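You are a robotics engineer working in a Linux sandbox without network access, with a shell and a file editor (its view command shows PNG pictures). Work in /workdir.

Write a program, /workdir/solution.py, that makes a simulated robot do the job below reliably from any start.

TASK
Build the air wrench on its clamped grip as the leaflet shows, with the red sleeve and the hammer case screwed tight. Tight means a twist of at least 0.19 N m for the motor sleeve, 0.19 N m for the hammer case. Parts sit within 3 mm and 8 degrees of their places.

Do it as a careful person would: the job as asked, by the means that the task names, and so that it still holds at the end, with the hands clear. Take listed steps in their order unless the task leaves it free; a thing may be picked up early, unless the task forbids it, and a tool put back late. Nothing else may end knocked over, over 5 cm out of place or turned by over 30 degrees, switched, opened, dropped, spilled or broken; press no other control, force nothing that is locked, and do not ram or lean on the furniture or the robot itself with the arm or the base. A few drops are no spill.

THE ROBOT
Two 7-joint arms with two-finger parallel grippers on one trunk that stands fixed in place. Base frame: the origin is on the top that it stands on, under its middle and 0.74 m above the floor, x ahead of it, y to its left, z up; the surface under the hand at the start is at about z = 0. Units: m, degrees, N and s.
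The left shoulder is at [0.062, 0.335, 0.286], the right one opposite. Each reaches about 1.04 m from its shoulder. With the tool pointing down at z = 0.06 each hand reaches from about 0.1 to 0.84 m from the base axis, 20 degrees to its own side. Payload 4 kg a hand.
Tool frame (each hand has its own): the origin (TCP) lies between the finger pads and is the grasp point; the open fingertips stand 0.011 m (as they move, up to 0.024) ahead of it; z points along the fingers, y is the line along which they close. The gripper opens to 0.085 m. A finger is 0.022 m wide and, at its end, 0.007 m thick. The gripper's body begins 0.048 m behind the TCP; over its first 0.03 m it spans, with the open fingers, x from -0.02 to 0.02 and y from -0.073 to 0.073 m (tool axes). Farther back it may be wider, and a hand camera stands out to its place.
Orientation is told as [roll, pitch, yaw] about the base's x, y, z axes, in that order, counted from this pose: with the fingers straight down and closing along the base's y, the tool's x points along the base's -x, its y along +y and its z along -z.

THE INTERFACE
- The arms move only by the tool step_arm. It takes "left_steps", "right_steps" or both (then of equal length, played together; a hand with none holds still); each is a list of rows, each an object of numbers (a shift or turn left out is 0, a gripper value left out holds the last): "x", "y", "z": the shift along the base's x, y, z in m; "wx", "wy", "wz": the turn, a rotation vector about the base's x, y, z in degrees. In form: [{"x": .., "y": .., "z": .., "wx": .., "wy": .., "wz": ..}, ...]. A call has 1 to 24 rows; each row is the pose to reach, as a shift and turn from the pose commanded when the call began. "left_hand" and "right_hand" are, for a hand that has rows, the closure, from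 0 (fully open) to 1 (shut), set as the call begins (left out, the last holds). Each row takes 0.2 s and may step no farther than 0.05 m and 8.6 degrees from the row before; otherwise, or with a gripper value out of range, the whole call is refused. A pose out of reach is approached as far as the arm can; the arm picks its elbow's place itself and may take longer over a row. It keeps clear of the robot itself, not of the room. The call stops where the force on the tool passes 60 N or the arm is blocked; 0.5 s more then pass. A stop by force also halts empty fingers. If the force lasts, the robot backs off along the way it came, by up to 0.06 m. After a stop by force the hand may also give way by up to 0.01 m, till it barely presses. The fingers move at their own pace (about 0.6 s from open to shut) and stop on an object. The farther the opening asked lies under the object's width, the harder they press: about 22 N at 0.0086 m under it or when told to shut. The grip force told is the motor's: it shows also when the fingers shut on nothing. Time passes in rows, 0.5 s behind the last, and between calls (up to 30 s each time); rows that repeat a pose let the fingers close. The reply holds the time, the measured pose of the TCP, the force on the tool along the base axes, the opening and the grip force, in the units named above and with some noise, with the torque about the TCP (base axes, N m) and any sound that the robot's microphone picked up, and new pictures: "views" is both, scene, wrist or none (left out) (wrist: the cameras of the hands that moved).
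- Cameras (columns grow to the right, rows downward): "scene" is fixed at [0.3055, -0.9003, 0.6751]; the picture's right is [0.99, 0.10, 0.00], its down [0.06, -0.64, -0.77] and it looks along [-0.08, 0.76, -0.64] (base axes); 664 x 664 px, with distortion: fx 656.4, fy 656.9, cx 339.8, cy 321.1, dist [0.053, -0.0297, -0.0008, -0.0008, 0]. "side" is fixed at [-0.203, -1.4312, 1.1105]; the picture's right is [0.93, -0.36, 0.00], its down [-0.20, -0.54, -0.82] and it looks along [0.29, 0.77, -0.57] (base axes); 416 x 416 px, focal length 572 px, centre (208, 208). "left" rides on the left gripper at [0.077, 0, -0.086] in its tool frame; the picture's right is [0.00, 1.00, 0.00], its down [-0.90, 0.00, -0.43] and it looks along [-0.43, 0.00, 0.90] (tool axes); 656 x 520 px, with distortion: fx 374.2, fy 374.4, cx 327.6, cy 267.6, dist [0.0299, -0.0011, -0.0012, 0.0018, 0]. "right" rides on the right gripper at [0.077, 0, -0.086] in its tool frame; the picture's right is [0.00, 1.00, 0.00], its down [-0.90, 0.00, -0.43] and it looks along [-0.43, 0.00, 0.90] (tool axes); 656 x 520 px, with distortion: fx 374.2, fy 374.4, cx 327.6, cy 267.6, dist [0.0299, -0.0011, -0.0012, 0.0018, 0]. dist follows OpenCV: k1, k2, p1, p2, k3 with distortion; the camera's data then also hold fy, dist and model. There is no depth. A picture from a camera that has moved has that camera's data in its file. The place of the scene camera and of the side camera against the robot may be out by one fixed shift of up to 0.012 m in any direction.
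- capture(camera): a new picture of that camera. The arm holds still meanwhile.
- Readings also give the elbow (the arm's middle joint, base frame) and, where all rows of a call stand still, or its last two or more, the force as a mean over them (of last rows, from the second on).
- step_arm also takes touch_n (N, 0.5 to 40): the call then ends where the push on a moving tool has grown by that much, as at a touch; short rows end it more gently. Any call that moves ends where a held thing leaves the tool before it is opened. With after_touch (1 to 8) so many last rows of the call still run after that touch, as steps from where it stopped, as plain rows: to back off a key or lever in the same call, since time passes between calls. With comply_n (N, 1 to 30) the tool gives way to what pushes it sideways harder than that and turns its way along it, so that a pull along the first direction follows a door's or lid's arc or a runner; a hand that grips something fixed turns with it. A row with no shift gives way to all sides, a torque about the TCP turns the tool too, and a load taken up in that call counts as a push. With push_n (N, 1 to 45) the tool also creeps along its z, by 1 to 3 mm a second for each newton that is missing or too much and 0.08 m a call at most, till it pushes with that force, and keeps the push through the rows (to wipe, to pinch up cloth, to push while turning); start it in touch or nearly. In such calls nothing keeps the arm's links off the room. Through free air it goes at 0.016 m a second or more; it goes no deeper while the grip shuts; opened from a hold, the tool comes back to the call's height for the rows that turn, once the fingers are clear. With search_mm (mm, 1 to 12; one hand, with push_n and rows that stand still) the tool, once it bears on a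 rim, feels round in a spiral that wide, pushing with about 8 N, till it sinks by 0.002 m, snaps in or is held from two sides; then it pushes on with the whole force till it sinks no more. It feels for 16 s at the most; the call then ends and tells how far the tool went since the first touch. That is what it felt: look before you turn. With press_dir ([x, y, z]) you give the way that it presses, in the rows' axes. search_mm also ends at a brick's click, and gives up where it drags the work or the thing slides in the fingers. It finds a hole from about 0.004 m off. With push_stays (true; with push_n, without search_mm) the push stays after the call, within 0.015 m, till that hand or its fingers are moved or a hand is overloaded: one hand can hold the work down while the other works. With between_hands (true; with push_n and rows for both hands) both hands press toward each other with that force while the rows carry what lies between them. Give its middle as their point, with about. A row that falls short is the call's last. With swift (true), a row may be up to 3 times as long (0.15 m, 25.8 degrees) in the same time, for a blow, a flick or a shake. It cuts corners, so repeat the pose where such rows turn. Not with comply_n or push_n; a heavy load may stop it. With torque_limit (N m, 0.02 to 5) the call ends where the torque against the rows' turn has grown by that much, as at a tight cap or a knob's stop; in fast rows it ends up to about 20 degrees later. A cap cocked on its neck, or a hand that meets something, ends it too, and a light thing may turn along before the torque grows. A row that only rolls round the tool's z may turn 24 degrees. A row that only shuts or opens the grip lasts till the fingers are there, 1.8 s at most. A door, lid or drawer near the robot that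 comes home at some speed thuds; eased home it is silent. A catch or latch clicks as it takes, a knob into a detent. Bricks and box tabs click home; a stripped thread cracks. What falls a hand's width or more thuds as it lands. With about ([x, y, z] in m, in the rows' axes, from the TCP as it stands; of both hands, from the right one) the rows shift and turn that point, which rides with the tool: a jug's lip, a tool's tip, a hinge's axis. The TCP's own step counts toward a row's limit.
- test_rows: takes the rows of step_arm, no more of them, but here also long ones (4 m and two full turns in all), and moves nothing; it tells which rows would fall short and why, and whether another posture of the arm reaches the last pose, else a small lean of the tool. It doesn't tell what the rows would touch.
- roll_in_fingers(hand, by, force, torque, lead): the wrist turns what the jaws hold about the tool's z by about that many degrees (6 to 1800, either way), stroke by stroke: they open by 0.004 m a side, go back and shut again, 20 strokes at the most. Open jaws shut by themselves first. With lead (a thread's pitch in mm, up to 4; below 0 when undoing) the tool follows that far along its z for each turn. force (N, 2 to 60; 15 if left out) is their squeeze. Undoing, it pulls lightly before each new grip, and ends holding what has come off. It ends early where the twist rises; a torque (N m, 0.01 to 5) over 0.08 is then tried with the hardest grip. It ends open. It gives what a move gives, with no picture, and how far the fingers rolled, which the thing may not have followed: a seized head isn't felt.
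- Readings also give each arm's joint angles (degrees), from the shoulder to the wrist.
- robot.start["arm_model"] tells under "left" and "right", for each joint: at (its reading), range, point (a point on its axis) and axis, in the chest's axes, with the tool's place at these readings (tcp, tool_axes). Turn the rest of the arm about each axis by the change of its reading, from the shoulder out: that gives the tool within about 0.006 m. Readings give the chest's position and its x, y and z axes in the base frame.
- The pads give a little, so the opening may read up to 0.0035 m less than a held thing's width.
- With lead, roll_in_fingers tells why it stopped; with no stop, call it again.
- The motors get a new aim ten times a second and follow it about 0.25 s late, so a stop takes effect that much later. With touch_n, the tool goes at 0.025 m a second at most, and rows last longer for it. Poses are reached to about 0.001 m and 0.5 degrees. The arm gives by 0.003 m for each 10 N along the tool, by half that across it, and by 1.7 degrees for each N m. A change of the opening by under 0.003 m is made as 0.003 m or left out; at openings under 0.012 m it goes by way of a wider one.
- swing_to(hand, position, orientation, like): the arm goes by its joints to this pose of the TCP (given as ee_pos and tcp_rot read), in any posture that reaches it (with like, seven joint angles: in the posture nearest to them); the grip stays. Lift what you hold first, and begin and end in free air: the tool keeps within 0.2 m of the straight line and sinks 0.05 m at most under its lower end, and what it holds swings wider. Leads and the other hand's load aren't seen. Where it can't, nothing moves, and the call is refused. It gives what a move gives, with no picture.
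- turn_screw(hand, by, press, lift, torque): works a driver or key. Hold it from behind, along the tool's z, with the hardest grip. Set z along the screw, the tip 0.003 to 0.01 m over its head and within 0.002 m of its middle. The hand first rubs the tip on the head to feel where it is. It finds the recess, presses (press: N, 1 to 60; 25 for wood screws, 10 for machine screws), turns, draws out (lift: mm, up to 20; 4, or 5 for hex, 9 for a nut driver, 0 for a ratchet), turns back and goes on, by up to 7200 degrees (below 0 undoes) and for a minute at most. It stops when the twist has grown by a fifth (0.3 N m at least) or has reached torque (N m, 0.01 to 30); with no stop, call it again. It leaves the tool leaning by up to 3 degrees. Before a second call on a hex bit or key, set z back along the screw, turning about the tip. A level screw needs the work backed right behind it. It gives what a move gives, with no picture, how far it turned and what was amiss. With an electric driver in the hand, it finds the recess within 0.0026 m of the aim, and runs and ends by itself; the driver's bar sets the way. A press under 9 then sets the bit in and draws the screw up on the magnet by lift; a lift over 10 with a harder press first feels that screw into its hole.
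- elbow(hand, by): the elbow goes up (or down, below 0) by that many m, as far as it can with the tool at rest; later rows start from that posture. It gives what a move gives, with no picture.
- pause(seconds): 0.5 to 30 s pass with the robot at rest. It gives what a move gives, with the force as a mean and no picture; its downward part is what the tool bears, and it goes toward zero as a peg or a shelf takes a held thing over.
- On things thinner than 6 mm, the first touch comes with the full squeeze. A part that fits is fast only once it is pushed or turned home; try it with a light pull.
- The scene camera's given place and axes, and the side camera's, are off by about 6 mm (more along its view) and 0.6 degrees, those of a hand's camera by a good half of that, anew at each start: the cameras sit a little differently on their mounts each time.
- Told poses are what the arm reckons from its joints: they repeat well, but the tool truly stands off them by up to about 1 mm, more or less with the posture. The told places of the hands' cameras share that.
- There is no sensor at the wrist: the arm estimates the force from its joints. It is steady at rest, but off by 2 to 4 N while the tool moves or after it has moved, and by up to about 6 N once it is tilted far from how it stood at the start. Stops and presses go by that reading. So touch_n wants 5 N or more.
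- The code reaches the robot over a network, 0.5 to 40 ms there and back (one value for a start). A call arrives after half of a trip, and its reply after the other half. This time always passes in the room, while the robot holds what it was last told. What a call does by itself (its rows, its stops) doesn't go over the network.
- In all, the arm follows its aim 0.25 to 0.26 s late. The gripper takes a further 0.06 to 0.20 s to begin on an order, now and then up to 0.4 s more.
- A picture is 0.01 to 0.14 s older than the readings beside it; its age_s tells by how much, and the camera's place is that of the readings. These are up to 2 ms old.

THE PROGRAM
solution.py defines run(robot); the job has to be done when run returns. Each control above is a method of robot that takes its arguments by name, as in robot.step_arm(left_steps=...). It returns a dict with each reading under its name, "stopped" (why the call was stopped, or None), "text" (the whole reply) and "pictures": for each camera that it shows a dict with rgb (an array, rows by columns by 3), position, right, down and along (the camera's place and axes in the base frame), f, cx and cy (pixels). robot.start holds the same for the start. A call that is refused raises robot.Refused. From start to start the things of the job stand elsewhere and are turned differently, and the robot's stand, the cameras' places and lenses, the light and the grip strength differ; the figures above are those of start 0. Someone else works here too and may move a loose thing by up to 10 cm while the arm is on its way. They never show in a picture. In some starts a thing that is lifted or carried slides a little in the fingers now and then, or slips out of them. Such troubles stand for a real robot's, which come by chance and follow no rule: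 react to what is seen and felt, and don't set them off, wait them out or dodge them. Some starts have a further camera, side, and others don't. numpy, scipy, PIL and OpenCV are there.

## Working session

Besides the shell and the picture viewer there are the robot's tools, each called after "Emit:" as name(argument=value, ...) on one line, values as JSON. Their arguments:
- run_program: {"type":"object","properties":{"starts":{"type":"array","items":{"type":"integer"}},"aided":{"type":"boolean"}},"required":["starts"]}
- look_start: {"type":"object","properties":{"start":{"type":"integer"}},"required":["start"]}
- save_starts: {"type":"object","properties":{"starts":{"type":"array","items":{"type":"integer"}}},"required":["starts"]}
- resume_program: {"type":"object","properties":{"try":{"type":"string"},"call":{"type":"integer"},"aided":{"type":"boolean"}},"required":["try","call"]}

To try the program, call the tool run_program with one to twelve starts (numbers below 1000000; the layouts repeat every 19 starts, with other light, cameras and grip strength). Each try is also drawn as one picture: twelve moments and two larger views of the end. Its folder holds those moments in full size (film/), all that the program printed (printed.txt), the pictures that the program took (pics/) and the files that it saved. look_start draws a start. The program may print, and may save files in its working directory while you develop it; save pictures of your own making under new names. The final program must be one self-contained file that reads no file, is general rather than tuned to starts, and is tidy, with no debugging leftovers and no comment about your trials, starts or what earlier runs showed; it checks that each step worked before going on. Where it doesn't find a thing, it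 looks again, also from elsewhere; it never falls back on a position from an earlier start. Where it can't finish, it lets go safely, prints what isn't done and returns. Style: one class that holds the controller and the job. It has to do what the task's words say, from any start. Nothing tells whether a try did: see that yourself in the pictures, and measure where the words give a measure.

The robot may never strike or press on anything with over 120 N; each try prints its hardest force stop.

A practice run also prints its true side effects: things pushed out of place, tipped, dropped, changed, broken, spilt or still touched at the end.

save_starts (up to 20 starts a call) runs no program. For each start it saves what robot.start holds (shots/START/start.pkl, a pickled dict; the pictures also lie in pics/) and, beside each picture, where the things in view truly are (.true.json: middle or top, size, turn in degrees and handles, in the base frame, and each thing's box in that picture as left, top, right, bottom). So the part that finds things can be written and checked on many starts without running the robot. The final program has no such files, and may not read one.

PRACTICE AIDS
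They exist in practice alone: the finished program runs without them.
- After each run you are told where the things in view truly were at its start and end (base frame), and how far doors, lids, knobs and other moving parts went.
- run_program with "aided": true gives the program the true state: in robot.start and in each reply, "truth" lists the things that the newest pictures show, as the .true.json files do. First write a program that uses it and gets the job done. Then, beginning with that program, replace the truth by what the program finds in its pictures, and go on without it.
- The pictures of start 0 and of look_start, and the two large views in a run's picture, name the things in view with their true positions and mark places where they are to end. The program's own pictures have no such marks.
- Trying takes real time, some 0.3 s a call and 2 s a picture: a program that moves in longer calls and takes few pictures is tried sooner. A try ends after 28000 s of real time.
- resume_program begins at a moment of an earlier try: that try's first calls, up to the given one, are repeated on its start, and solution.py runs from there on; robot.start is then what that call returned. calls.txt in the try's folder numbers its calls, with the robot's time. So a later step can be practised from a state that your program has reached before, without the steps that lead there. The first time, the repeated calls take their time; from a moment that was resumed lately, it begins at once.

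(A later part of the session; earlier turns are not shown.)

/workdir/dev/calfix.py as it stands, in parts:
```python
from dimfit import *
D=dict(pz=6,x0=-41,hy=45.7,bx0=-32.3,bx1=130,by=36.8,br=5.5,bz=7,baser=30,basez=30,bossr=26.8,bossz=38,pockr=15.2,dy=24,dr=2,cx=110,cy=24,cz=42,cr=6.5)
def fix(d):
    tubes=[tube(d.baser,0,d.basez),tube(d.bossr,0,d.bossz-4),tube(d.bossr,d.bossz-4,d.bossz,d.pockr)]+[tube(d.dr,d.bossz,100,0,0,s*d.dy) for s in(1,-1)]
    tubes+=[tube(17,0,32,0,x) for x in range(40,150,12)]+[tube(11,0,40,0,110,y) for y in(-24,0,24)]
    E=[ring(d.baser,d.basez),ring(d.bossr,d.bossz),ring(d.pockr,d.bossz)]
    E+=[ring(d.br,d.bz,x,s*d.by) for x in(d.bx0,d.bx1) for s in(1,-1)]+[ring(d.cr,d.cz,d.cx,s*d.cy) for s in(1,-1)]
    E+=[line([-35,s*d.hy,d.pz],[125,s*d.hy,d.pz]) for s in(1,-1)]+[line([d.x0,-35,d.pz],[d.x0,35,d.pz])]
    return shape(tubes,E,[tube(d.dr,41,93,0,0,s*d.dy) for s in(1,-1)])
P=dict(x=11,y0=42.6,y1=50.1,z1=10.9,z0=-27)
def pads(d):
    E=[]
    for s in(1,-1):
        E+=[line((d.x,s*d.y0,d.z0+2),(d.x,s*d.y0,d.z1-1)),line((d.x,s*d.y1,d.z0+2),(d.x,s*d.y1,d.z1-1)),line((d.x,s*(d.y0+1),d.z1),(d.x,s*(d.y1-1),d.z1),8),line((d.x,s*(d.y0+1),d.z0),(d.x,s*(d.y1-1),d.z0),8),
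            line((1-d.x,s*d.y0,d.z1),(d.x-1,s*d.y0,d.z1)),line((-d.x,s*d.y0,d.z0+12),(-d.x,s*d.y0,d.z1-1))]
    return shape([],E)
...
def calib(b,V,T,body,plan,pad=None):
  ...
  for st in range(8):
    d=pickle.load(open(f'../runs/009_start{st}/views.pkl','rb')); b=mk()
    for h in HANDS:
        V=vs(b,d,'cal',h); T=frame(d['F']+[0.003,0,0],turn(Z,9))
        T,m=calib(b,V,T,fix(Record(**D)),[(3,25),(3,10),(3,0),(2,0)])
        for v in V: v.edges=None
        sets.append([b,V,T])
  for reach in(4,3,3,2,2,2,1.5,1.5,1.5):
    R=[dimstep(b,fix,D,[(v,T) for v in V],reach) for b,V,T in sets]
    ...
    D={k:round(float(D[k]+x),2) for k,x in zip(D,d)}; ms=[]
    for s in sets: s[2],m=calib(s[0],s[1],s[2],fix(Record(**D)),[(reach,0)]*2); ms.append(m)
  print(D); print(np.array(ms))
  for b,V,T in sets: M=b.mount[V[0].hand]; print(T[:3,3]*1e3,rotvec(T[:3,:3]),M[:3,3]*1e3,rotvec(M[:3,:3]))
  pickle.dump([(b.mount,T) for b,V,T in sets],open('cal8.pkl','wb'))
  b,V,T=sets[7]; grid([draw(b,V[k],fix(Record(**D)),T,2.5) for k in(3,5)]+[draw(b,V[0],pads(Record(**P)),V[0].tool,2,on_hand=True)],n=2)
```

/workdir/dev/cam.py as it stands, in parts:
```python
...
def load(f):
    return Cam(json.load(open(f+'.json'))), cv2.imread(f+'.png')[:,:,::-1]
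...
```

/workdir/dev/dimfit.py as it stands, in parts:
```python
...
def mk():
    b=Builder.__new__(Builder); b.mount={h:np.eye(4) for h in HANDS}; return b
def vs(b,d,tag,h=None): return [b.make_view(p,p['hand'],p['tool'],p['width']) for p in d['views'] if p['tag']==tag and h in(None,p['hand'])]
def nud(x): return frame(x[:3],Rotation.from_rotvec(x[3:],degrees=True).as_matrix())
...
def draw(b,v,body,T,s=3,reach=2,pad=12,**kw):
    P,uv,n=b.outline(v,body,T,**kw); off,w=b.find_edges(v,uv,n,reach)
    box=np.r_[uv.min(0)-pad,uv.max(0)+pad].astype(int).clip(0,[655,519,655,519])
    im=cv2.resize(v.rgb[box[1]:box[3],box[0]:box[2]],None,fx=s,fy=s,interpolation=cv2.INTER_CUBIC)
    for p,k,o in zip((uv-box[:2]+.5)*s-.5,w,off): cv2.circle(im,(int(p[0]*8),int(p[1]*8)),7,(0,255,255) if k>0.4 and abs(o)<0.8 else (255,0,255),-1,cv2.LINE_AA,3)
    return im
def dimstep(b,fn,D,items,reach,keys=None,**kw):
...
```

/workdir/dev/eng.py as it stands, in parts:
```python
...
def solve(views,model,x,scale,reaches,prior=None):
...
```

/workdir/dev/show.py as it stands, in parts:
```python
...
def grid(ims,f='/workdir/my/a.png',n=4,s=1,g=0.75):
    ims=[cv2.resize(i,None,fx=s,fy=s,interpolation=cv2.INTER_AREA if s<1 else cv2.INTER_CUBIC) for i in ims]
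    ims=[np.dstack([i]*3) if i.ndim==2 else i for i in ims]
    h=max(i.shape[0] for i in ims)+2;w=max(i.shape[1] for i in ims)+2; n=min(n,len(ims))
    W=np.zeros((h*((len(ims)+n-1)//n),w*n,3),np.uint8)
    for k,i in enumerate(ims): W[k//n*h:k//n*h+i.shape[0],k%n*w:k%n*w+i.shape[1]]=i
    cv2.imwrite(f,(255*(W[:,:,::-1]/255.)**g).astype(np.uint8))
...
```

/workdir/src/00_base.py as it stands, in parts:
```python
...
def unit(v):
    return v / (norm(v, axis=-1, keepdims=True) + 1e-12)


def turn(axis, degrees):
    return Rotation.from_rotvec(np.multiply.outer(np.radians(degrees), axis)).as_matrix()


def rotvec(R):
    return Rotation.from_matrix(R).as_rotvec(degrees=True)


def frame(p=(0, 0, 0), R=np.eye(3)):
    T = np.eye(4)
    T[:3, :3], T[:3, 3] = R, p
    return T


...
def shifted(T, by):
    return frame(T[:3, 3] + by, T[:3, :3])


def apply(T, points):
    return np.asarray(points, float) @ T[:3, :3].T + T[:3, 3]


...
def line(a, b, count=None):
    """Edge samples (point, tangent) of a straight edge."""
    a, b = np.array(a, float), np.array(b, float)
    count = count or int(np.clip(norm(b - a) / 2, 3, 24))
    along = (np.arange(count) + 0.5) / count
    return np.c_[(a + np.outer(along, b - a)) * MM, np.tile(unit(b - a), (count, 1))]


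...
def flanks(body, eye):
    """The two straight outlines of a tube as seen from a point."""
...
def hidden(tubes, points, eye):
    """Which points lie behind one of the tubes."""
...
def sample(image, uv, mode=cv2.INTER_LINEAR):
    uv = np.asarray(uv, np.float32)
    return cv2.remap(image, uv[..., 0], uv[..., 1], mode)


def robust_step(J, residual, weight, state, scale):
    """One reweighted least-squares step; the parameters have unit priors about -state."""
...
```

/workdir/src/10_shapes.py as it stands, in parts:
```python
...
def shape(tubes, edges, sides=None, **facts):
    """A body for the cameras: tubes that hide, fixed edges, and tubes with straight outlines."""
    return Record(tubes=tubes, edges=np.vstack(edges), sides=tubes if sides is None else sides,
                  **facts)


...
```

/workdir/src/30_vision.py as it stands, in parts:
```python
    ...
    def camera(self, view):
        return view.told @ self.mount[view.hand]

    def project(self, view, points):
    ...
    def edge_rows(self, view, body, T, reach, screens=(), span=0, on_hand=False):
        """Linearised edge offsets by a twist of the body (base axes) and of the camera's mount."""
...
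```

View /workdir/my/a.png

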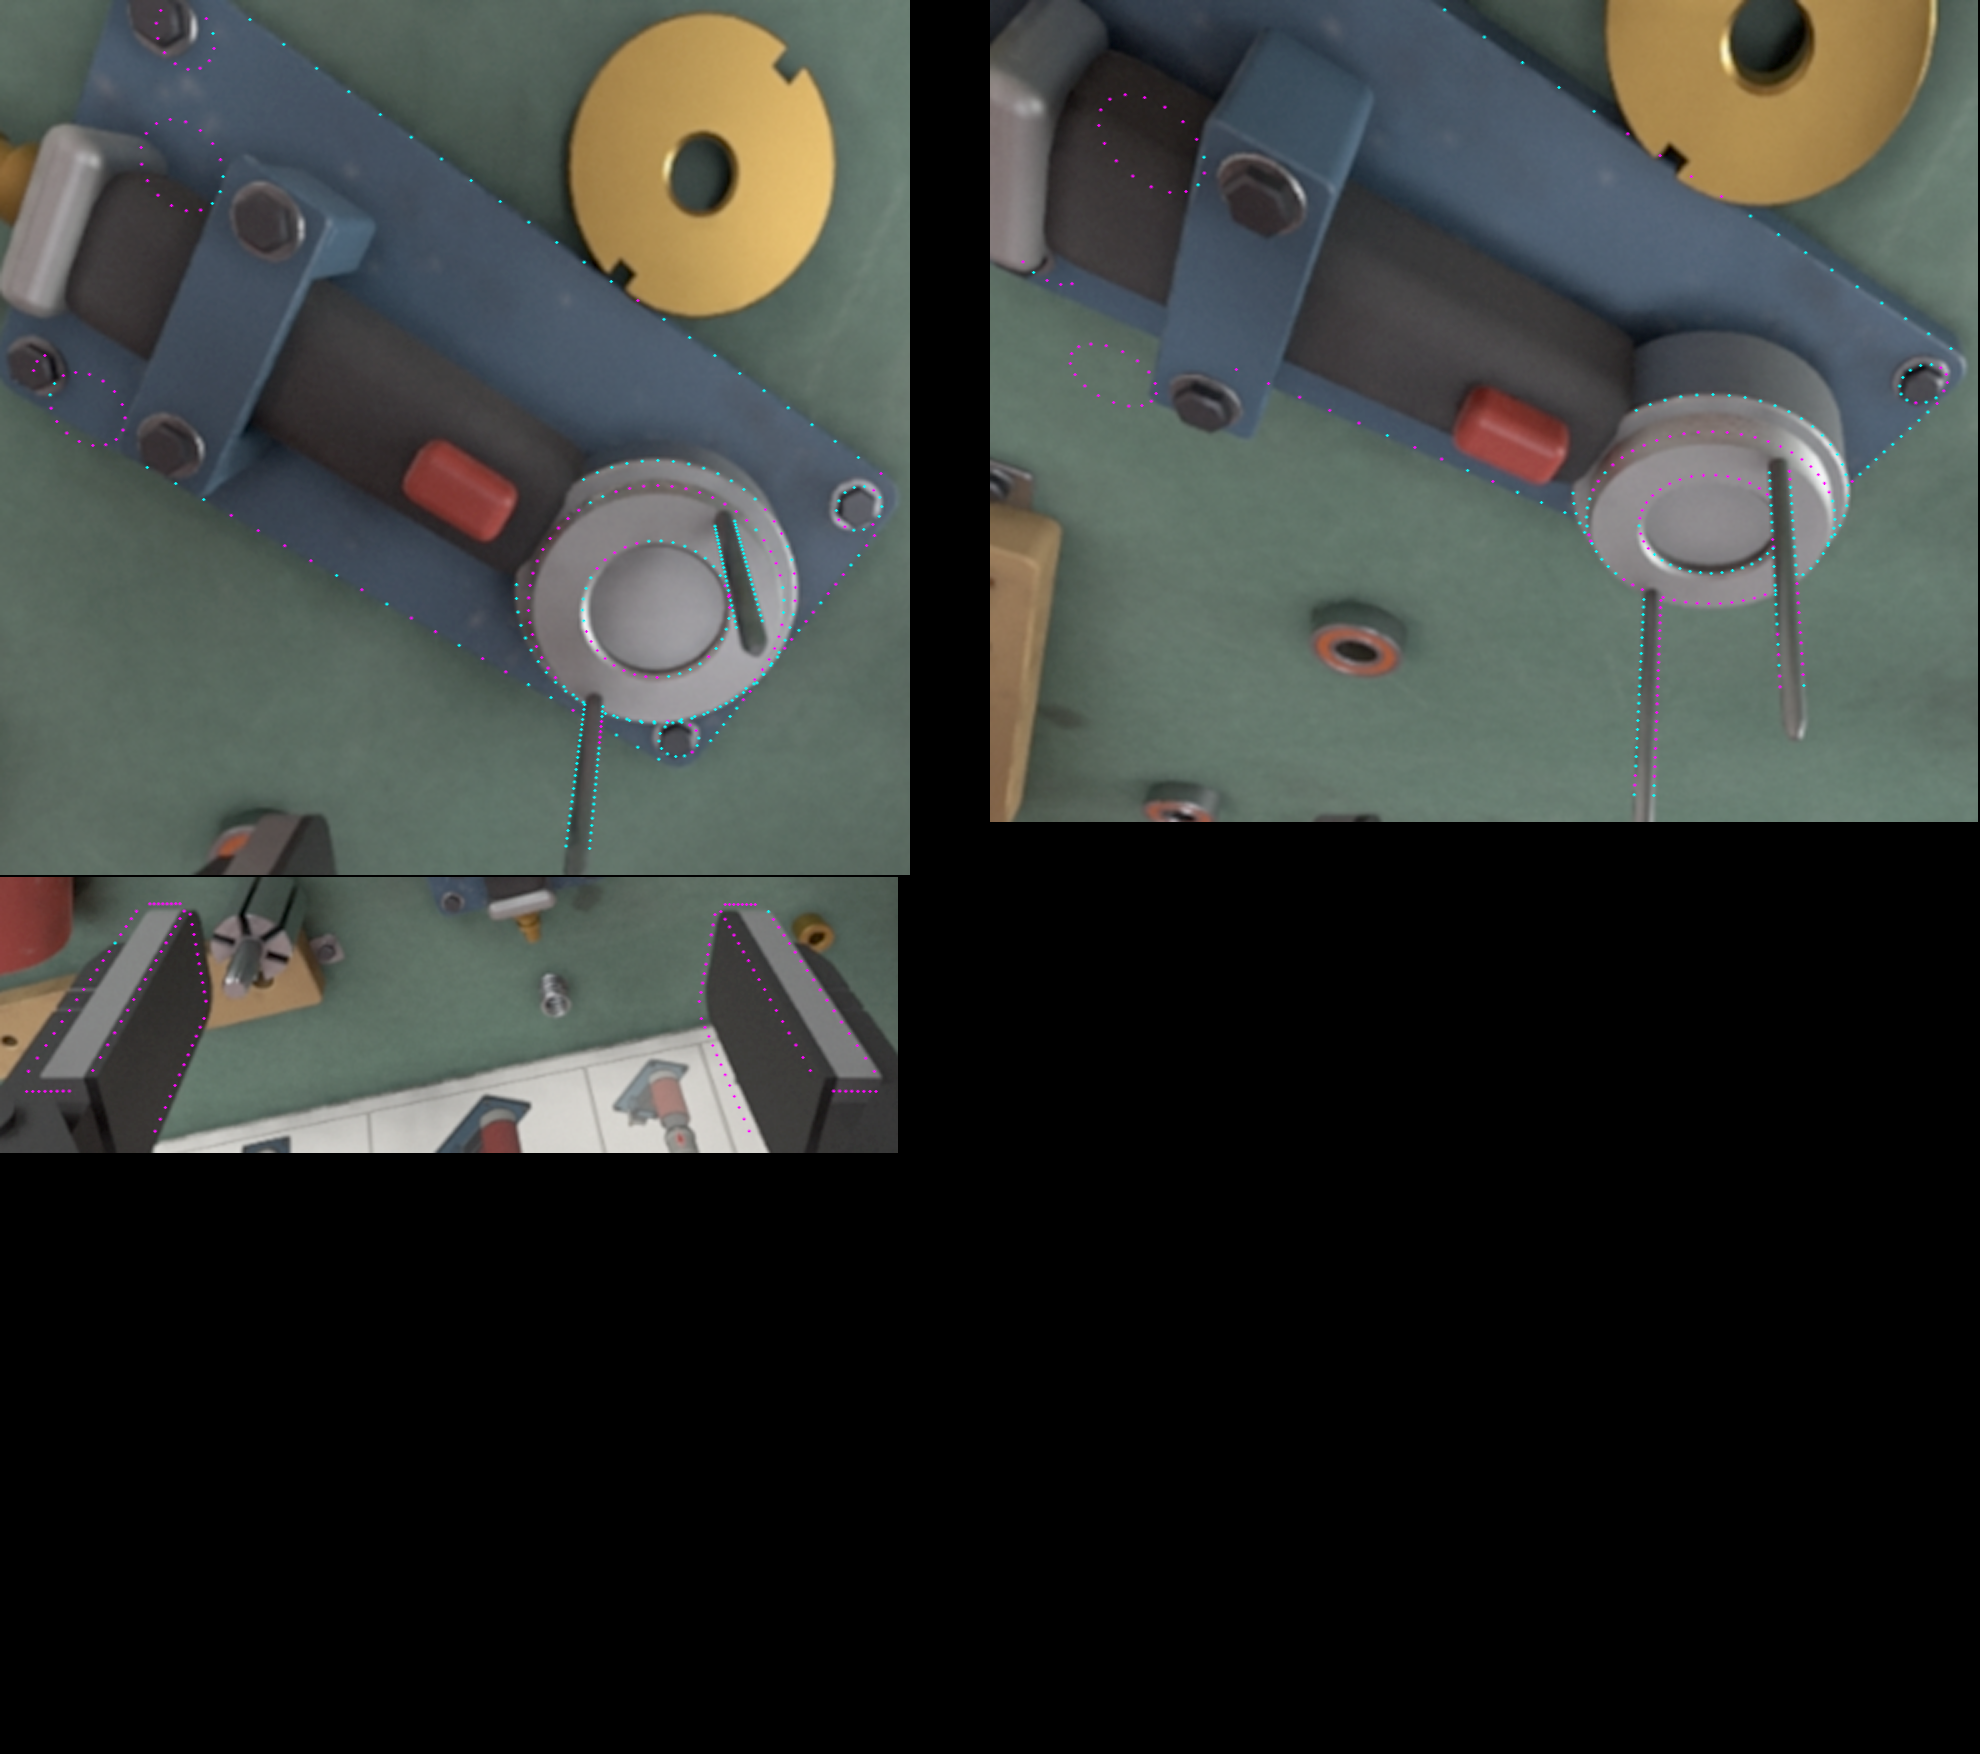

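```bash
cd /workdir/dev; python3 - <<'E'
import re
s=open('calfix.py').read()
s=s.replace("bx1=130","bx1=134").replace("basez=30,","basez=32,").replace("bossz=38","bossz=40").replace("cx=110","cx=90").replace("0,110,y","0,90,y").replace("x0=-41","x0=-40").replace("z0=-27","z0=-26.2")
s=s.replace("[(3,25),(3,10),(3,0),(2,0)])","[(3,25),(3,10),(3,0),(2,0)]); T,m=calib(b,V,T,fix(Record(**D)),[(5,0),(4,0),(3,0),(3,0),(2,0)],pads(Record(**P)))")
s=s.replace("[(reach,0)]*2); ms","[(reach,0)]*2,pads(Record(**P))); ms")
s=s.replace("ms=[]\n","ms=[]\n    J,r,w=(np.concatenate(x) for x in zip(*[dimstep(b,pads,P,[(V[0],V[0].tool)],reach,['y0','y1','z0'],on_hand=True) for b,V,T in sets])); d=robust_step(J*0.3,r,w,np.zeros(3),0.3*reach)*0.3; P.update({k:round(float(P[k]+x),2) for k,x in zip(['y0','y1','z0'],d)})\n")
s=s.replace("print(D);","print(D,P);").replace("T,2.5)","T,1.7)").replace("tool,2,","tool,1.5,").replace("n=2)","n=3)").replace("(4,3,3,2,2,2,1.5,1.5,1.5)","(4,3,3,3,2,2,2,2,2,1.5,1.5,1.5,1.5,1.5)")
open('calfix.py','w').write(s)
E
python3 calfix.py
```

```text
{'pz': 6.4, 'x0': -39.87, 'hy': 45.69, 'bx0': -31.83, 'bx1': 135.53, 'by': 37.16, 'br': 5.08, 'bz': 8.8, 'baser': 29.85, 'basez': 32.31, 'bossr': 26.48, 'bossz': 39.02, 'pockr': 15.32, 'dy': 24.0, 'dr': 1.95, 'cx': 90.93, 'cy': 23.8, 'cz': 39.91, 'cr': 5.91} {'x': 11, 'y0': 42.91, 'y1': 49.89, 'z1': 10.9, 'z0': -25.97}
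[0.32 0.36 0.38 0.37 0.33 0.34 0.34 0.4  0.36 0.38 0.38 0.34 0.36 0.33 0.39 0.35]
[ 303.   -125.48    1.37] [0.02 0.07 9.01] [ 0.12  1.01 -2.2 ] [ 0.41  0.16 -0.17]
[ 302.15 -123.43   -0.55] [-0.15  0.05  8.93] [-2.35 -1.66 -2.89] [-0.21  0.08 -0.07]
[ 302.84 -124.17    0.2 ] [-0.14  0.02  8.76] [ 0.11 -0.11  0.89] [0.29 0.08 0.33]
[ 301.84 -125.29    0.26] [0.1  0.03 8.86] [ 3.14 -2.79  4.  ] [-0.32 -0.15 -0.61]
[251.23  24.54  -3.64] [-0.09  0.14  8.81] [ 4.14 -0.36 -5.53] [0.22 0.5  0.11]
[253.11  26.21   0.34] [ 0.15 -0.01  9.18] [-3.34  0.46 -3.47] [-0.39  0.09  0.06]
[252.28  24.02   1.37] [-0.16  0.24  9.15] [3.22 2.61 7.74] [-0.43  0.32 -0.16]
[252.62  26.3    1.63] [-0.06  0.28  8.89] [-0.79  0.68 -5.87] [-0.13  0.42 -0.09]
[252.75 -74.58   0.84] [-0.11 -0.01  9.07] [ 2.41 -3.83 -0.24] [-0.02  0.07 -0.14]
[251.32 -75.85   1.37] [-0.1   0.1   8.99] [-0.3   0.37  3.84] [-0.06  0.24  0.33]
[202.07 -23.82   4.22] [-0.31  0.31  8.53] [-0.02 -3.15  0.24] [-0.24 -0.26  0.54]
[201.04 -25.65  -0.36] [-0.26  0.1   8.88] [ 0.29 -2.2  -6.86] [0.02 0.5  0.14]
[ 302.98 -125.22    1.6 ] [ 0.24 -0.13  9.25] [-0.56  1.78  3.32] [ 0.28  0.16 -0.56]
[ 303.61 -122.62   -0.55] [ 0.15 -0.06  8.81] [-0.2  -0.27  3.1 ] [-0.2  -0.16  0.12]
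[251.18  26.78   1.51] [ 0.19 -0.02  9.19] [ 0.14  0.65 -0.04] [ 0.17  0.52 -0.16]
[251.69  23.73   1.61] [0.01 0.07 8.95] [-2.05  4.42 -3.3 ] [0.15 0.13 0.33]
```

View /workdir/my/a.png

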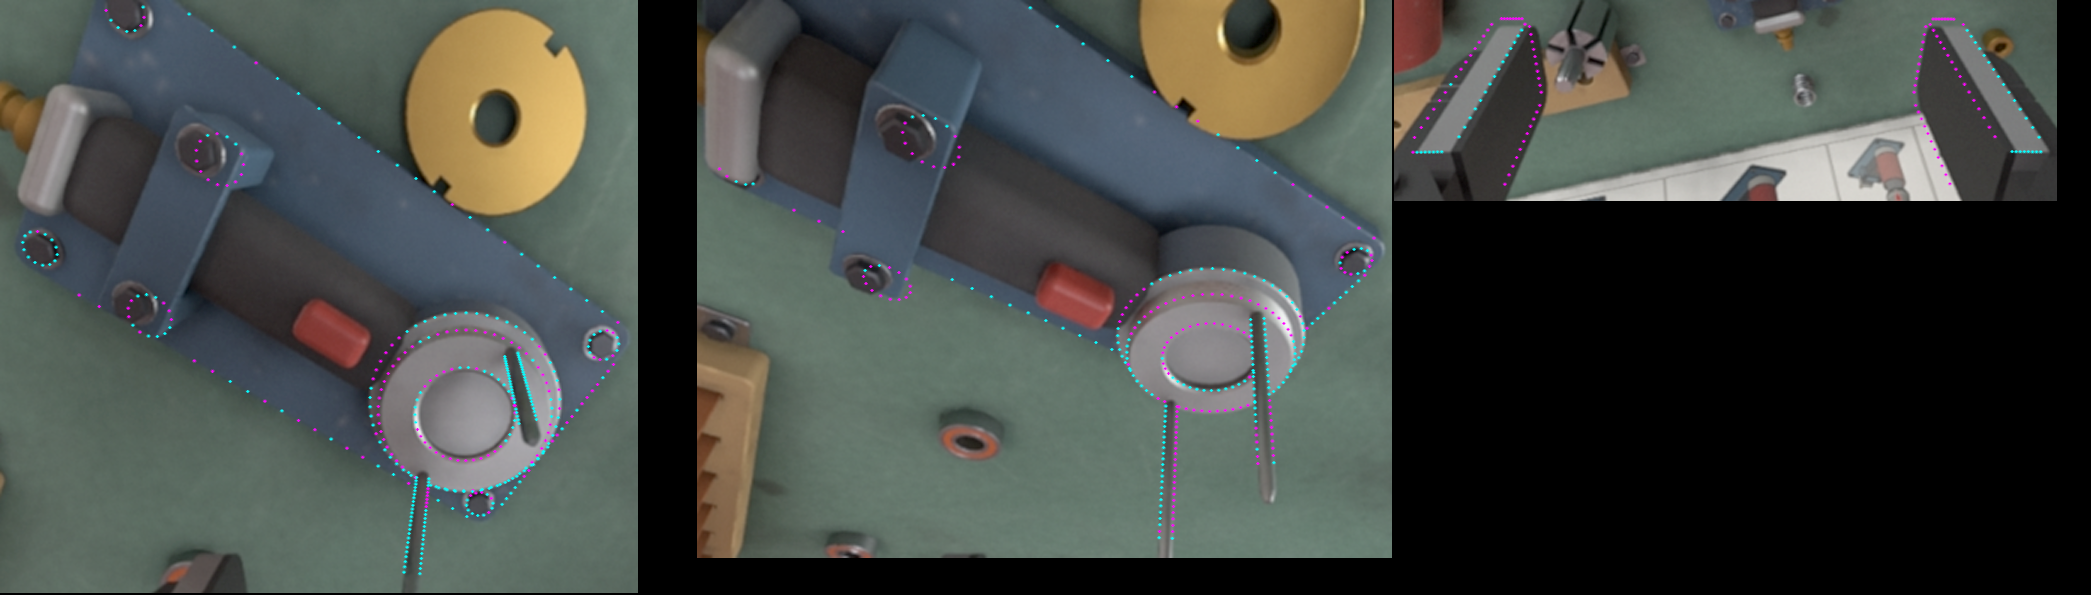

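```bash
cd /workdir/dev; cat > calfix2.py <<'E'
from calfix import *
D={'pz': 6, 'x0': -40, 'hy': 45.8, 'bx0': -32, 'bx1': 136, 'by': 37, 'br': 5.5, 'bz': 7, 'baser': 29.9, 'basez': 32, 'bossr': 26, 'bossz': 40, 'pockr': 15, 'dy': 24.0, 'dr': 1.95, 'cx': 96, 'cy': 23.5, 'cz': 40, 'cr': 6.3}
cal=pickle.load(open('cal8.pkl','rb')); items=[]; b=mk(); k=0
for st in range(6):
    d=pickle.load(open(f'../runs/009_start{st}/views.pkl','rb'))
    for h in HANDS:
        m,T=cal[k]; k+=1
        for v in vs(b,d,'cal',h): v.t0=v.told.copy(); v.told=v.told@m[h]; v.T=T; v.rgb0=None; items.append(v)
S=np.r_[[0.003]*3,[1]*3]
def free(v,reach):
    A,B,r,w=b.edge_rows(v,fix(Record(**D)),v.T,reach); d=robust_step(B*S,r,w,np.zeros(6),0.3*reach)*S; v.told=v.told@nud(d); return B,r,w
keys=[k for k in D if k not in('pz','dy')]
for reach in(3,3,2,2,2,2,1.5,1.5,1.5,1.2,1.2,1.2):
    H=np.eye(len(keys));g=np.zeros(len(keys)); ms=[]
    for v in items:
        free(v,reach)
        J,r,w=dimstep(b,fix,D,[(v,v.T)],reach,keys)
        # marginalise the view pose
        body=fix(Record(**D)); eye=apply(inv(v.T),b.camera(v)[:3,3]); s0=np.vstack([body.edges]+[flanks(s,eye) for s in body.sides]); P=apply(v.T,s0[:,:3]); uv=b.project(v,P); n=unit(b.project(v,P+1e-4*s0[:,3:]@v.T[:3,:3].T)-uv)[:,::-1]*[1,-1]
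        ok=~hidden(body.tubes,s0[:,:3],eye)&(sample(v.free,uv[None],cv2.INTER_NEAREST)[0]>0)
        seen=apply(inv(b.camera(v)),P[ok]); gain=n[ok]*v.focal/seen[:,2:]; gain=np.c_[gain,-(gain*seen[:,:2]).sum(1)/seen[:,2]]; B=-np.c_[gain,np.cross(seen,gain)*np.pi/180]*S
        w=w/(1+(r/(0.3*reach))**2); Bi=inv(B.T@(B*w[:,None])+np.eye(6)); JB=J.T@(B*w[:,None])
        H+=J.T@(J*w[:,None])-JB@Bi@JB.T; g+=J.T@(w*r)-JB@Bi@B.T@(w*r); ms.append(np.median(abs(r[w>.2])))
    for k,x in zip(keys,np.linalg.solve(H,g)): D[k]=round(float(D[k]+1.5*x),2)
print(D,np.mean(ms))
for v in items[:24]:
    M=inv(v.t0)@v.told; print(M[:3,3]*1e3,rotvec(M[:3,:3]))
grid([draw(b,items[k],fix(Record(**D)),items[k].T,1.7) for k in(9,10,11)],n=3)
E
python3 calfix2.py
```

```text
{'pz': 6, 'x0': -40.05, 'hy': 45.8, 'bx0': -32.09, 'bx1': 136.11, 'by': 37.01, 'br': 5.22, 'bz': 8.01, 'baser': 29.91, 'basez': 32.19, 'bossr': 25.33, 'bossz': 40.58, 'pockr': 15.38, 'dy': 24.0, 'dr': 1.94, 'cx': 96.1, 'cy': 23.07, 'cz': 39.66, 'cr': 6.1} 0.18861878721646055
[-1.28  2.54 -3.47] [ 0.66  0.39 -0.05]
[-0.33  1.25 -1.75] [ 0.49  0.32 -0.09]
[-0.33  1.61 -2.71] [ 0.62  0.31 -0.19]
[ 0.26  1.65 -2.34] [ 0.62  0.11 -0.24]
[ 0.63  2.22 -1.84] [ 0.78  0.05 -0.25]
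[-0.29  1.98 -2.32] [ 0.68  0.26 -0.26]
[-2.38 -0.03 -4.17] [ 0.02  0.09 -0.11]
[-1.77 -1.07 -2.7 ] [ 0.02 -0.13 -0.04]
[-2.29 -1.35 -2.84] [-0.05  0.06 -0.07]
[-2.38 -0.35 -2.55] [ 0.14  0.16 -0.06]
[-2.83 -0.49 -2.95] [ 0.09  0.23 -0.02]
[-2.28 -0.01 -2.47] [ 0.36 -0.04 -0.01]
[ 0.1   3.57 -0.63] [0.84 0.05 0.27]
[0.25 0.89 1.09] [0.59 0.04 0.25]
[-0.19  0.99  1.18] [0.63 0.2  0.32]
[-0.01  0.35  1.09] [0.38 0.08 0.26]
[ 0.35 -0.04  0.77] [ 0.31 -0.02  0.31]
[ 0.52 -0.19  0.58] [0.31 0.12 0.15]
[2.04 1.23 2.65] [ 0.3   0.06 -0.48]
[ 2.39 -0.4   3.86] [ 0.3   0.05 -0.48]
[ 3.12 -1.65  3.98] [ 0.04 -0.18 -0.69]
[ 2.64 -2.64  4.51] [-0.18  0.06 -0.54]
[ 2.21 -3.04  3.36] [-0.49  0.17 -0.46]
[ 2.61 -2.37  4.7 ] [-0.12 -0.02 -0.57]
```

View /workdir/my/a.png

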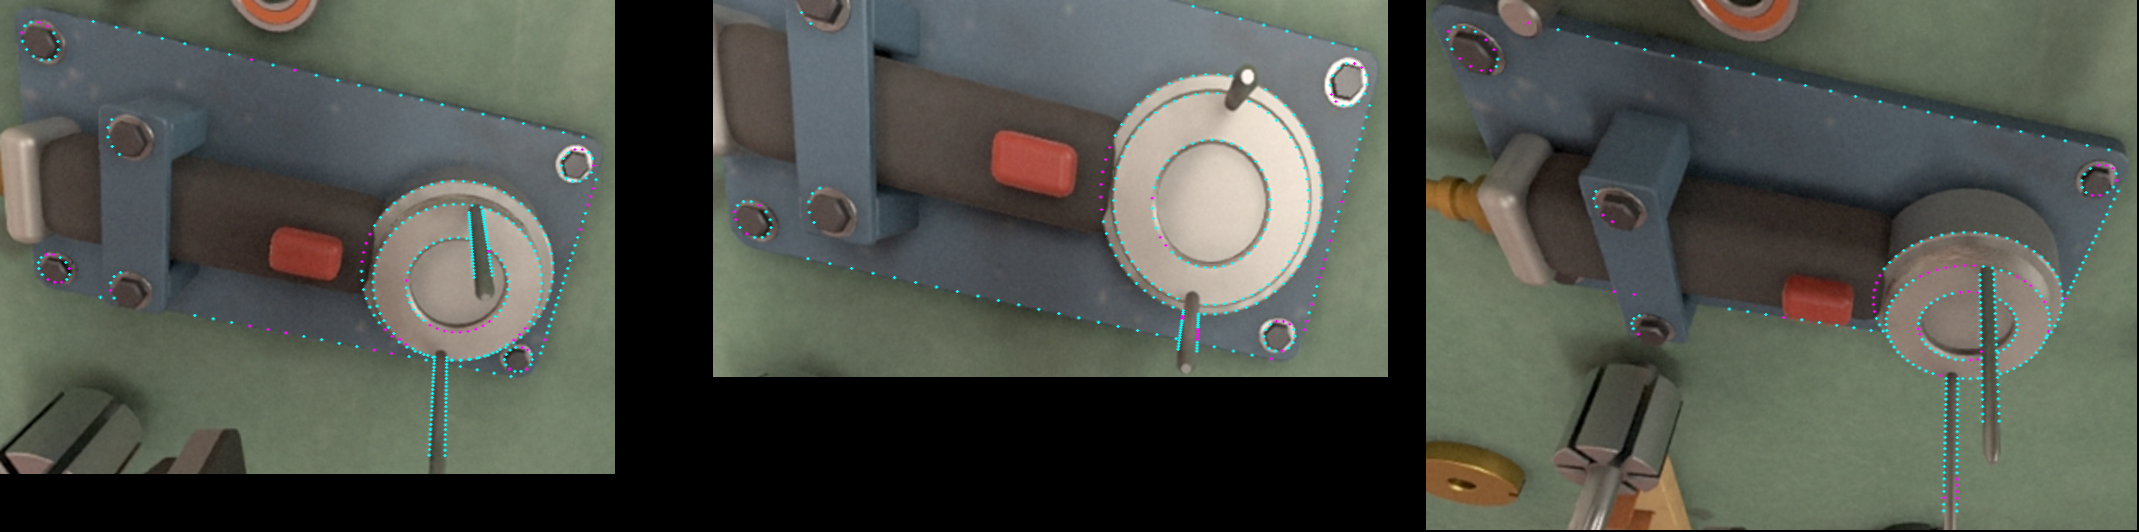

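```bash
cd /workdir/dev; cat > calfix3.py <<'E'
from calfix import *
D={'pz': 6, 'x0': -40.05, 'hy': 45.8, 'bx0': -32.05, 'bx1': 136.05, 'by': 37.0, 'br': 5.22, 'bz': 8.0, 'baser': 29.91, 'basez': 32.1, 'bossr': 25.33, 'bossz': 40.5, 'pockr': 15.38, 'dy': 24.0, 'dr': 1.94, 'cx': 96.05, 'cy': 23.05, 'cz': 39.6, 'cr': 6.1}
P=dict(x=11,y0=42.7,y1=49.7,z1=10.5,z0=-26)
sets=[]; body=fix(Record(**D))
for st in range(12):
    d=pickle.load(open(f'../runs/009_start{st}/views.pkl','rb')); b=mk()
    for h in HANDS:
        V=vs(b,d,'cal',h); T=frame(d['F']+[0.003,0,0],turn(Z,9))
        T,m=calib(b,V,T,body,[(3,25),(3,10),(3,0),(3,0),(2,0),(2,0),(1.5,0),(1.5,0),(1.5,0)])
        for v in V: v.edges=None
        # per view shift of the fixture, pad shift
        dv=[]
        for v in V:
            A,B,r,w=b.edge_rows(v,body,T,1.5); dv.append(robust_step(A[:,:2]*.003,r,w,np.zeros(2),.5)*3)
        v=V[0]; Tp=v.tool.copy(); S=np.array([.003,.003,.003])
        for reach,span in((3,8),(3,0),(2,0),(2,0),(1.5,0)):
            A,B,r,w=b.edge_rows(v,pads(Record(**P)),Tp,reach,span=span,on_hand=True); Tp=shifted(Tp,robust_step(A[:,:3]*S,r,w,np.zeros(3),.5+span)*S)
        v.edges=None; M=b.mount[h]
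        print(st,h[0],T[:3,3]*1e3,rotvec(T[:3,:3]),'res %.2f'%m,'view rms %.2f'%np.sqrt(np.mean(np.square(dv))),'pad',(inv(v.tool)@Tp)[:3,3]*1e3,'%.2f'%np.median(abs(r[w>.3])),v.width)
        sets.append((b.mount,T,Tp))
pickle.dump(sets,open('cal12.pkl','wb'))
grid([draw(b,v,pads(Record(**P)),Tp,3,on_hand=True)])
E
python3 calfix3.py
```

```text
0 l [ 303.02 -125.48    1.41] [-0.    0.06  8.92] res 0.25 view rms 0.07 pad [ 1.04 -0.73  0.3 ] 0.17 0.0853
0 r [ 302.24 -123.41    0.14] [-0.1   0.01  8.94] res 0.35 view rms 0.14 pad [0.78 1.07 1.15] 0.45 0.0853
1 l [ 302.92 -124.03    0.81] [-0.04 -0.05  8.75] res 0.32 view rms 0.16 pad [ 1.2  -0.12  2.91] 0.69 0.0851
1 r [ 301.85 -125.23    0.5 ] [0.05 0.01 8.73] res 0.33 view rms 0.13 pad [ 0.35 -0.49  0.69] 0.40 0.0851
2 l [251.37  24.54   1.9 ] [-0.09  0.05  8.83] res 0.25 view rms 0.08 pad [ 0.87 -0.08  0.52] 0.41 0.0853
2 r [253.19  26.18   0.57] [ 0.11 -0.05  9.23] res 0.32 view rms 0.11 pad [ 0.32  0.71 -0.3 ] 0.30 0.0853
3 l [252.37  24.1    1.63] [-0.11  0.17  9.12] res 0.28 view rms 0.09 pad [-0.39 -1.36 -0.01] 0.70 0.0852
3 r [252.77  26.31   1.67] [-0.03  0.15  8.84] res 0.32 view rms 0.10 pad [-0.3   0.99 -1.35] 0.33 0.0852
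4 l [252.81 -74.5   -0.69] [-0.07 -0.03  9.01] res 0.32 view rms 0.10 pad [1.04 0.71 0.7 ] 0.61 0.0853
4 r [251.46 -75.82   1.81] [-0.04  0.03  9.06] res 0.37 view rms 0.14 pad [-1.85 -2.5   0.15] 0.22 0.0853
5 l [202.19 -23.73   2.81] [-0.2   0.19  8.56] res 0.36 view rms 0.15 pad [-0.29  0.52 -0.11] 0.44 0.0851
5 r [201.16 -25.58   0.18] [-0.15  0.04  8.96] res 0.30 view rms 0.09 pad [ 0.67 -1.36  1.33] 0.43 0.0851
6 l [ 302.96 -125.32    1.75] [ 0.14 -0.1   9.22] res 0.30 view rms 0.14 pad [ 0.15 -2.03  2.09] 0.15 0.0851
6 r [ 303.72 -122.64    0.13] [ 0.11 -0.11  8.84] res 0.32 view rms 0.11 pad [-0.46  1.94  1.41] 0.64 0.0851
7 l [251.21  26.75   1.73] [ 0.12 -0.03  9.18] res 0.33 view rms 0.15 pad [2.28 1.53 0.4 ] 0.18 0.0852
7 r [251.76  23.74   2.35] [0.02 0.02 8.96] res 0.30 view rms 0.09 pad [-0.2  -1.53 -0.84] 0.49 0.0852
8 l [253.7  -22.58   0.21] [ 0.11 -0.08  9.25] res 0.39 view rms 0.22 pad [ 0.1   2.01 -0.56] 0.49 0.0851
8 r [251.46 -25.55   1.  ] [-0.06 -0.01  8.55] res 0.40 view rms 0.12 pad [ 0.15 -1.04  0.48] 0.48 0.0851
9 l [251.8   24.9    1.68] [-0.09 -0.05  8.78] res 0.28 view rms 0.08 pad [-0.68  0.83  0.18] 0.51 0.0851
9 r [254.11  24.68   1.12] [-0.11 -0.15  9.04] res 0.31 view rms 0.10 pad [ 0.63 -0.54  0.09] 0.11 0.0851
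10 l [252.52  26.     1.58] [-0.15 -0.09  8.8 ] res 0.27 view rms 0.10 pad [ 0.01 -2.19  2.18] 0.18 0.0851
10 r [252.07  24.35   0.77] [-0.05  0.    9.05] res 0.34 view rms 0.09 pad [ 0.2  -1.21  0.52] 0.49 0.0851
11 l [253.39  24.85   1.29] [ 0.01 -0.    9.08] res 0.29 view rms 0.11 pad [ 0.62 -0.14 -1.36] 0.25 0.0853
11 r [252.1   26.29   1.51] [-0.06 -0.01  8.91] res 0.32 view rms 0.12 pad [-0.33  1.41  0.54] 0.43 0.0853
```

View /workdir/my/a.png

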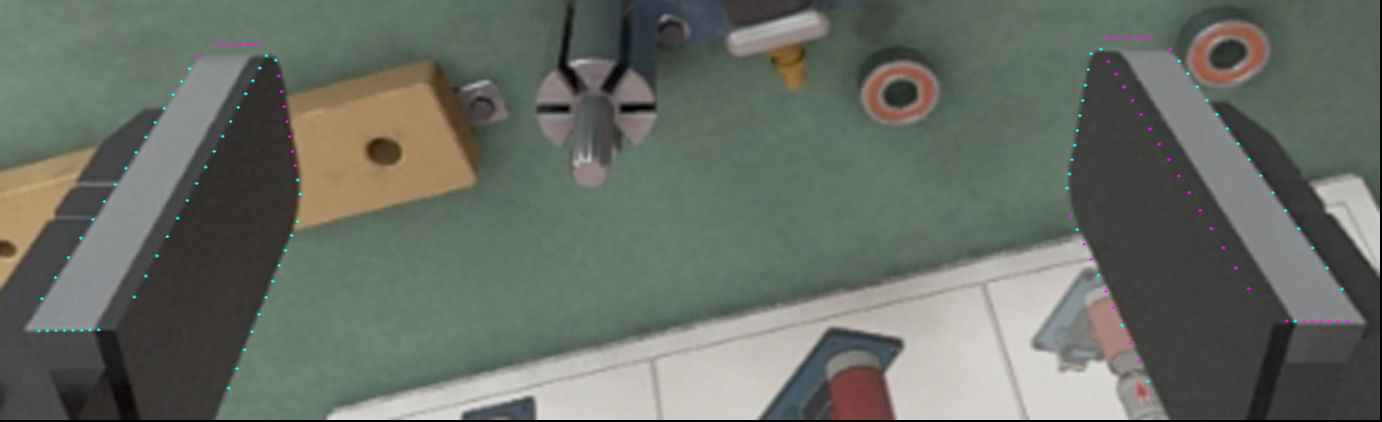

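```bash
cd /workdir/dev; cat > calpad.py <<'E'
from calfix import *
P=dict(x=11,yi=42.6,y0=43.9,y1=50,z1=9.6,z0=-26,zi=10.5,xi=-10.5)
def pads(d):
    E=[]
    for s in(1,-1):
        E+=[line((d.x,s*d.y0,-24),(d.x,s*d.y0,8)),line((d.x,s*d.y1,-24),(d.x,s*d.y1,8)),line((d.x,s*45,d.z1),(d.x,s*49,d.z1),8),line((d.x,s*45,d.z0),(d.x,s*49,d.z0),8),
            line((-7,s*d.yi,d.zi),(7,s*d.yi,d.zi)),line((d.xi,s*d.yi,-12),(d.xi,s*d.yi,7))]
    return shape([],E)
cal=pickle.load(open('cal12.pkl','rb')); it=[];k=0; b=mk()
for st in range(12):
    d=pickle.load(open(f'../runs/009_start{st}/views.pkl','rb'))
    for h in HANDS:
        v=vs(b,d,'cal',h)[1]; v.told=v.told@cal[k][0][h]; k+=1; v.Tp=v.tool.copy(); it.append(v)
S=np.array([.003,.003,.003]); keys=['y0','y1','z1','z0','zi','xi']
for reach,span in((3,8),(3,0),(3,0),(2,0),(2,0),(2,0),(2,0),(1.5,0),(1.5,0),(1.5,0),(1.5,0),(1.5,0)):
    for v in it:
        A,B,r,w=b.edge_rows(v,pads(Record(**P)),v.Tp,reach,span=span,on_hand=True); v.Tp=shifted(v.Tp,robust_step(A[:,:3]*S,r,w,np.zeros(3),.5+span)*S); v.m=np.median(abs(r[w>.3])); v.edges=None
    if not span:
        J,r,w=dimstep(b,pads,P,[(v,v.Tp) for v in it],reach,keys,on_hand=True)
        for k,x in zip(keys,robust_step(J,r,w,np.zeros(len(keys)),.3*reach)): P[k]=round(float(P[k]+x),2)
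print(P); o=np.array([np.r_[(inv(v.tool)@v.Tp)[:3,3]*1e3,v.m] for v in it]); print(o.T); print(o.mean(0),o.std(0))
grid([draw(b,v,pads(Record(**P)),v.Tp,2,on_hand=True) for v in it[8:10]],n=1)
E
python3 calpad.py
```

```text
{'x': 11, 'yi': 42.6, 'y0': 44.59, 'y1': 49.72, 'z1': 8.53, 'z0': -25.99, 'zi': 10.87, 'xi': -10.19}
[[-1.31  0.16  2.01 -0.04  0.6  -1.72 -0.76 -0.39  2.29 -0.34 -0.62  0.77 -2.01 -0.63 -0.31 -0.45 -1.58  0.06  1.09 -2.48 -0.47 -0.13 -1.53 -0.44]
 [-0.73  1.42 -1.13 -0.59 -0.12 -0.06 -0.85  1.27 -0.36  2.46  0.35 -0.97  3.32  1.61  1.67 -1.34  1.29 -1.05 -0.21 -0.6   1.13 -1.11 -0.8   1.47]
 [-0.03  1.47  1.04  0.48 -0.23  1.27  0.05  1.11 -0.35 -0.12 -0.9   1.08  0.18  1.24 -0.68 -1.02  0.88  0.67 -0.42 -0.46 -0.18  0.72  0.27  0.51]
 [ 0.09  0.1   0.42  0.1   0.09  0.09  0.13  0.12  0.29  0.1   0.16  0.09  0.1   0.11  0.14  0.08  0.13  0.23  0.12  0.05  0.1   0.17  0.11  0.07]]
[-0.34  0.25  0.27  0.13] [1.13 1.27 0.72 0.08]
```

View /workdir/my/a.png

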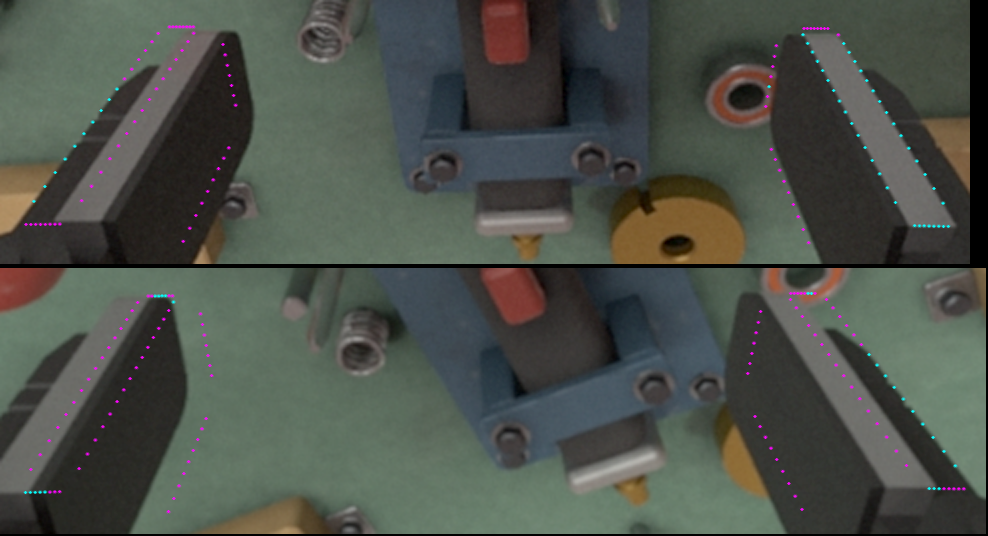

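```bash
cd /workdir/dev; cat > t.py <<'E'
from calfix import *
cal=pickle.load(open('cal12.pkl','rb')); it=[];k=0; b=mk(); ims=[]
for st in range(6):
    d=pickle.load(open(f'../runs/009_start{st}/views.pkl','rb'))
    for h in HANDS:
        v=vs(b,d,'cal',h)[1]; v.told=v.told@cal[k][0][h]; k+=1
        ys=np.r_[np.arange(-54,-38,.2),np.arange(38,54,.2)]; zs=np.arange(14,-30,-.2); yy,zz=np.meshgrid(ys,zs)
        im=sample(v.rgb,b.project(v,apply(v.tool,np.stack([0*yy+11,yy,zz],-1)*MM)),cv2.INTER_CUBIC); g=im.astype(float).mean(2)
        pr=g[70:170].mean(0); dg=np.gradient(pr); e=[ys[5+np.argmax(dg[5:40])],ys[25+np.argmin(dg[25:65])],ys[95+np.argmax(dg[95:135])],ys[120+np.argmin(dg[120:155])]]
        pz=[np.gradient(g[:,c-5:c+5].mean(1)) for c in(35,125)]
        print(st,h[0],np.array(e),'mid %.2f'%np.mean(e),[round(zs[180+np.argmin(p[180:])],1).item() for p in pz], (inv(v.tool)@v.told)[:3,3]*1e3)
        for y in(-50,-42.6,42.6,50): im[::6,np.argmin(abs(ys-y))]=(0,255,255)
        for z in(10,-26): im[np.argmin(abs(zs-z)),::6]=(0,255,255)
        ims.append(im)
grid(ims,n=6,g=0.5)
E
python3 t.py
```

```text
0 l [-49.4 -44.4  43.   48. ] mid -0.70 [-27.4, -27.2] [ 75.92  -0.63 -88.59]
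0 r [-48.4 -43.2  46.2  51.4] mid 1.50 [-24.4, -24.4] [ 80.19  -1.04 -87.89]
1 l [-48.8 -43.6  45.   50. ] mid 0.65 [-26.2, -26.6] [ 76.64   0.82 -85.88]
1 r [-50.4 -45.2  44.   49.2] mid -0.60 [-25.4, -25.6] [ 77.96   2.09 -80.87]
2 l [-50.2 -45.2  44.8  50. ] mid -0.15 [-25.6, -25.6] [ 80.29   4.03 -94.64]
2 r [-48.6 -43.6  43.2  48.4] mid -0.15 [-26.4, -26.4] [ 76.55  -3.57 -89.31]
3 l [-50.  -44.8  43.2  48.4] mid -0.80 [-26.8, -26.6] [ 70.3    2.36 -80.58]
3 r [-48.2 -43.   45.6  50.8] mid 1.30 [-25.4, -25.2] [ 79.27   0.56 -90.89]
4 l [-48.2 -43.   45.8  50.8] mid 1.35 [-24.0, -24.4] [ 80.41   3.75 -83.39]
4 r [-51.  -45.8  43.2  48.4] mid -1.30 [-26.4, -26.4] [ 75.35  -1.61 -82.77]
5 l [-49.  -43.8  44.6  49.6] mid 0.35 [-26.4, -27.4] [ 78.96   0.83 -83.02]
5 r [-51.2 -46.   44.   49.4] mid -0.95 [-24.2, -24.2] [ 83.03  -0.39 -91.87]
```

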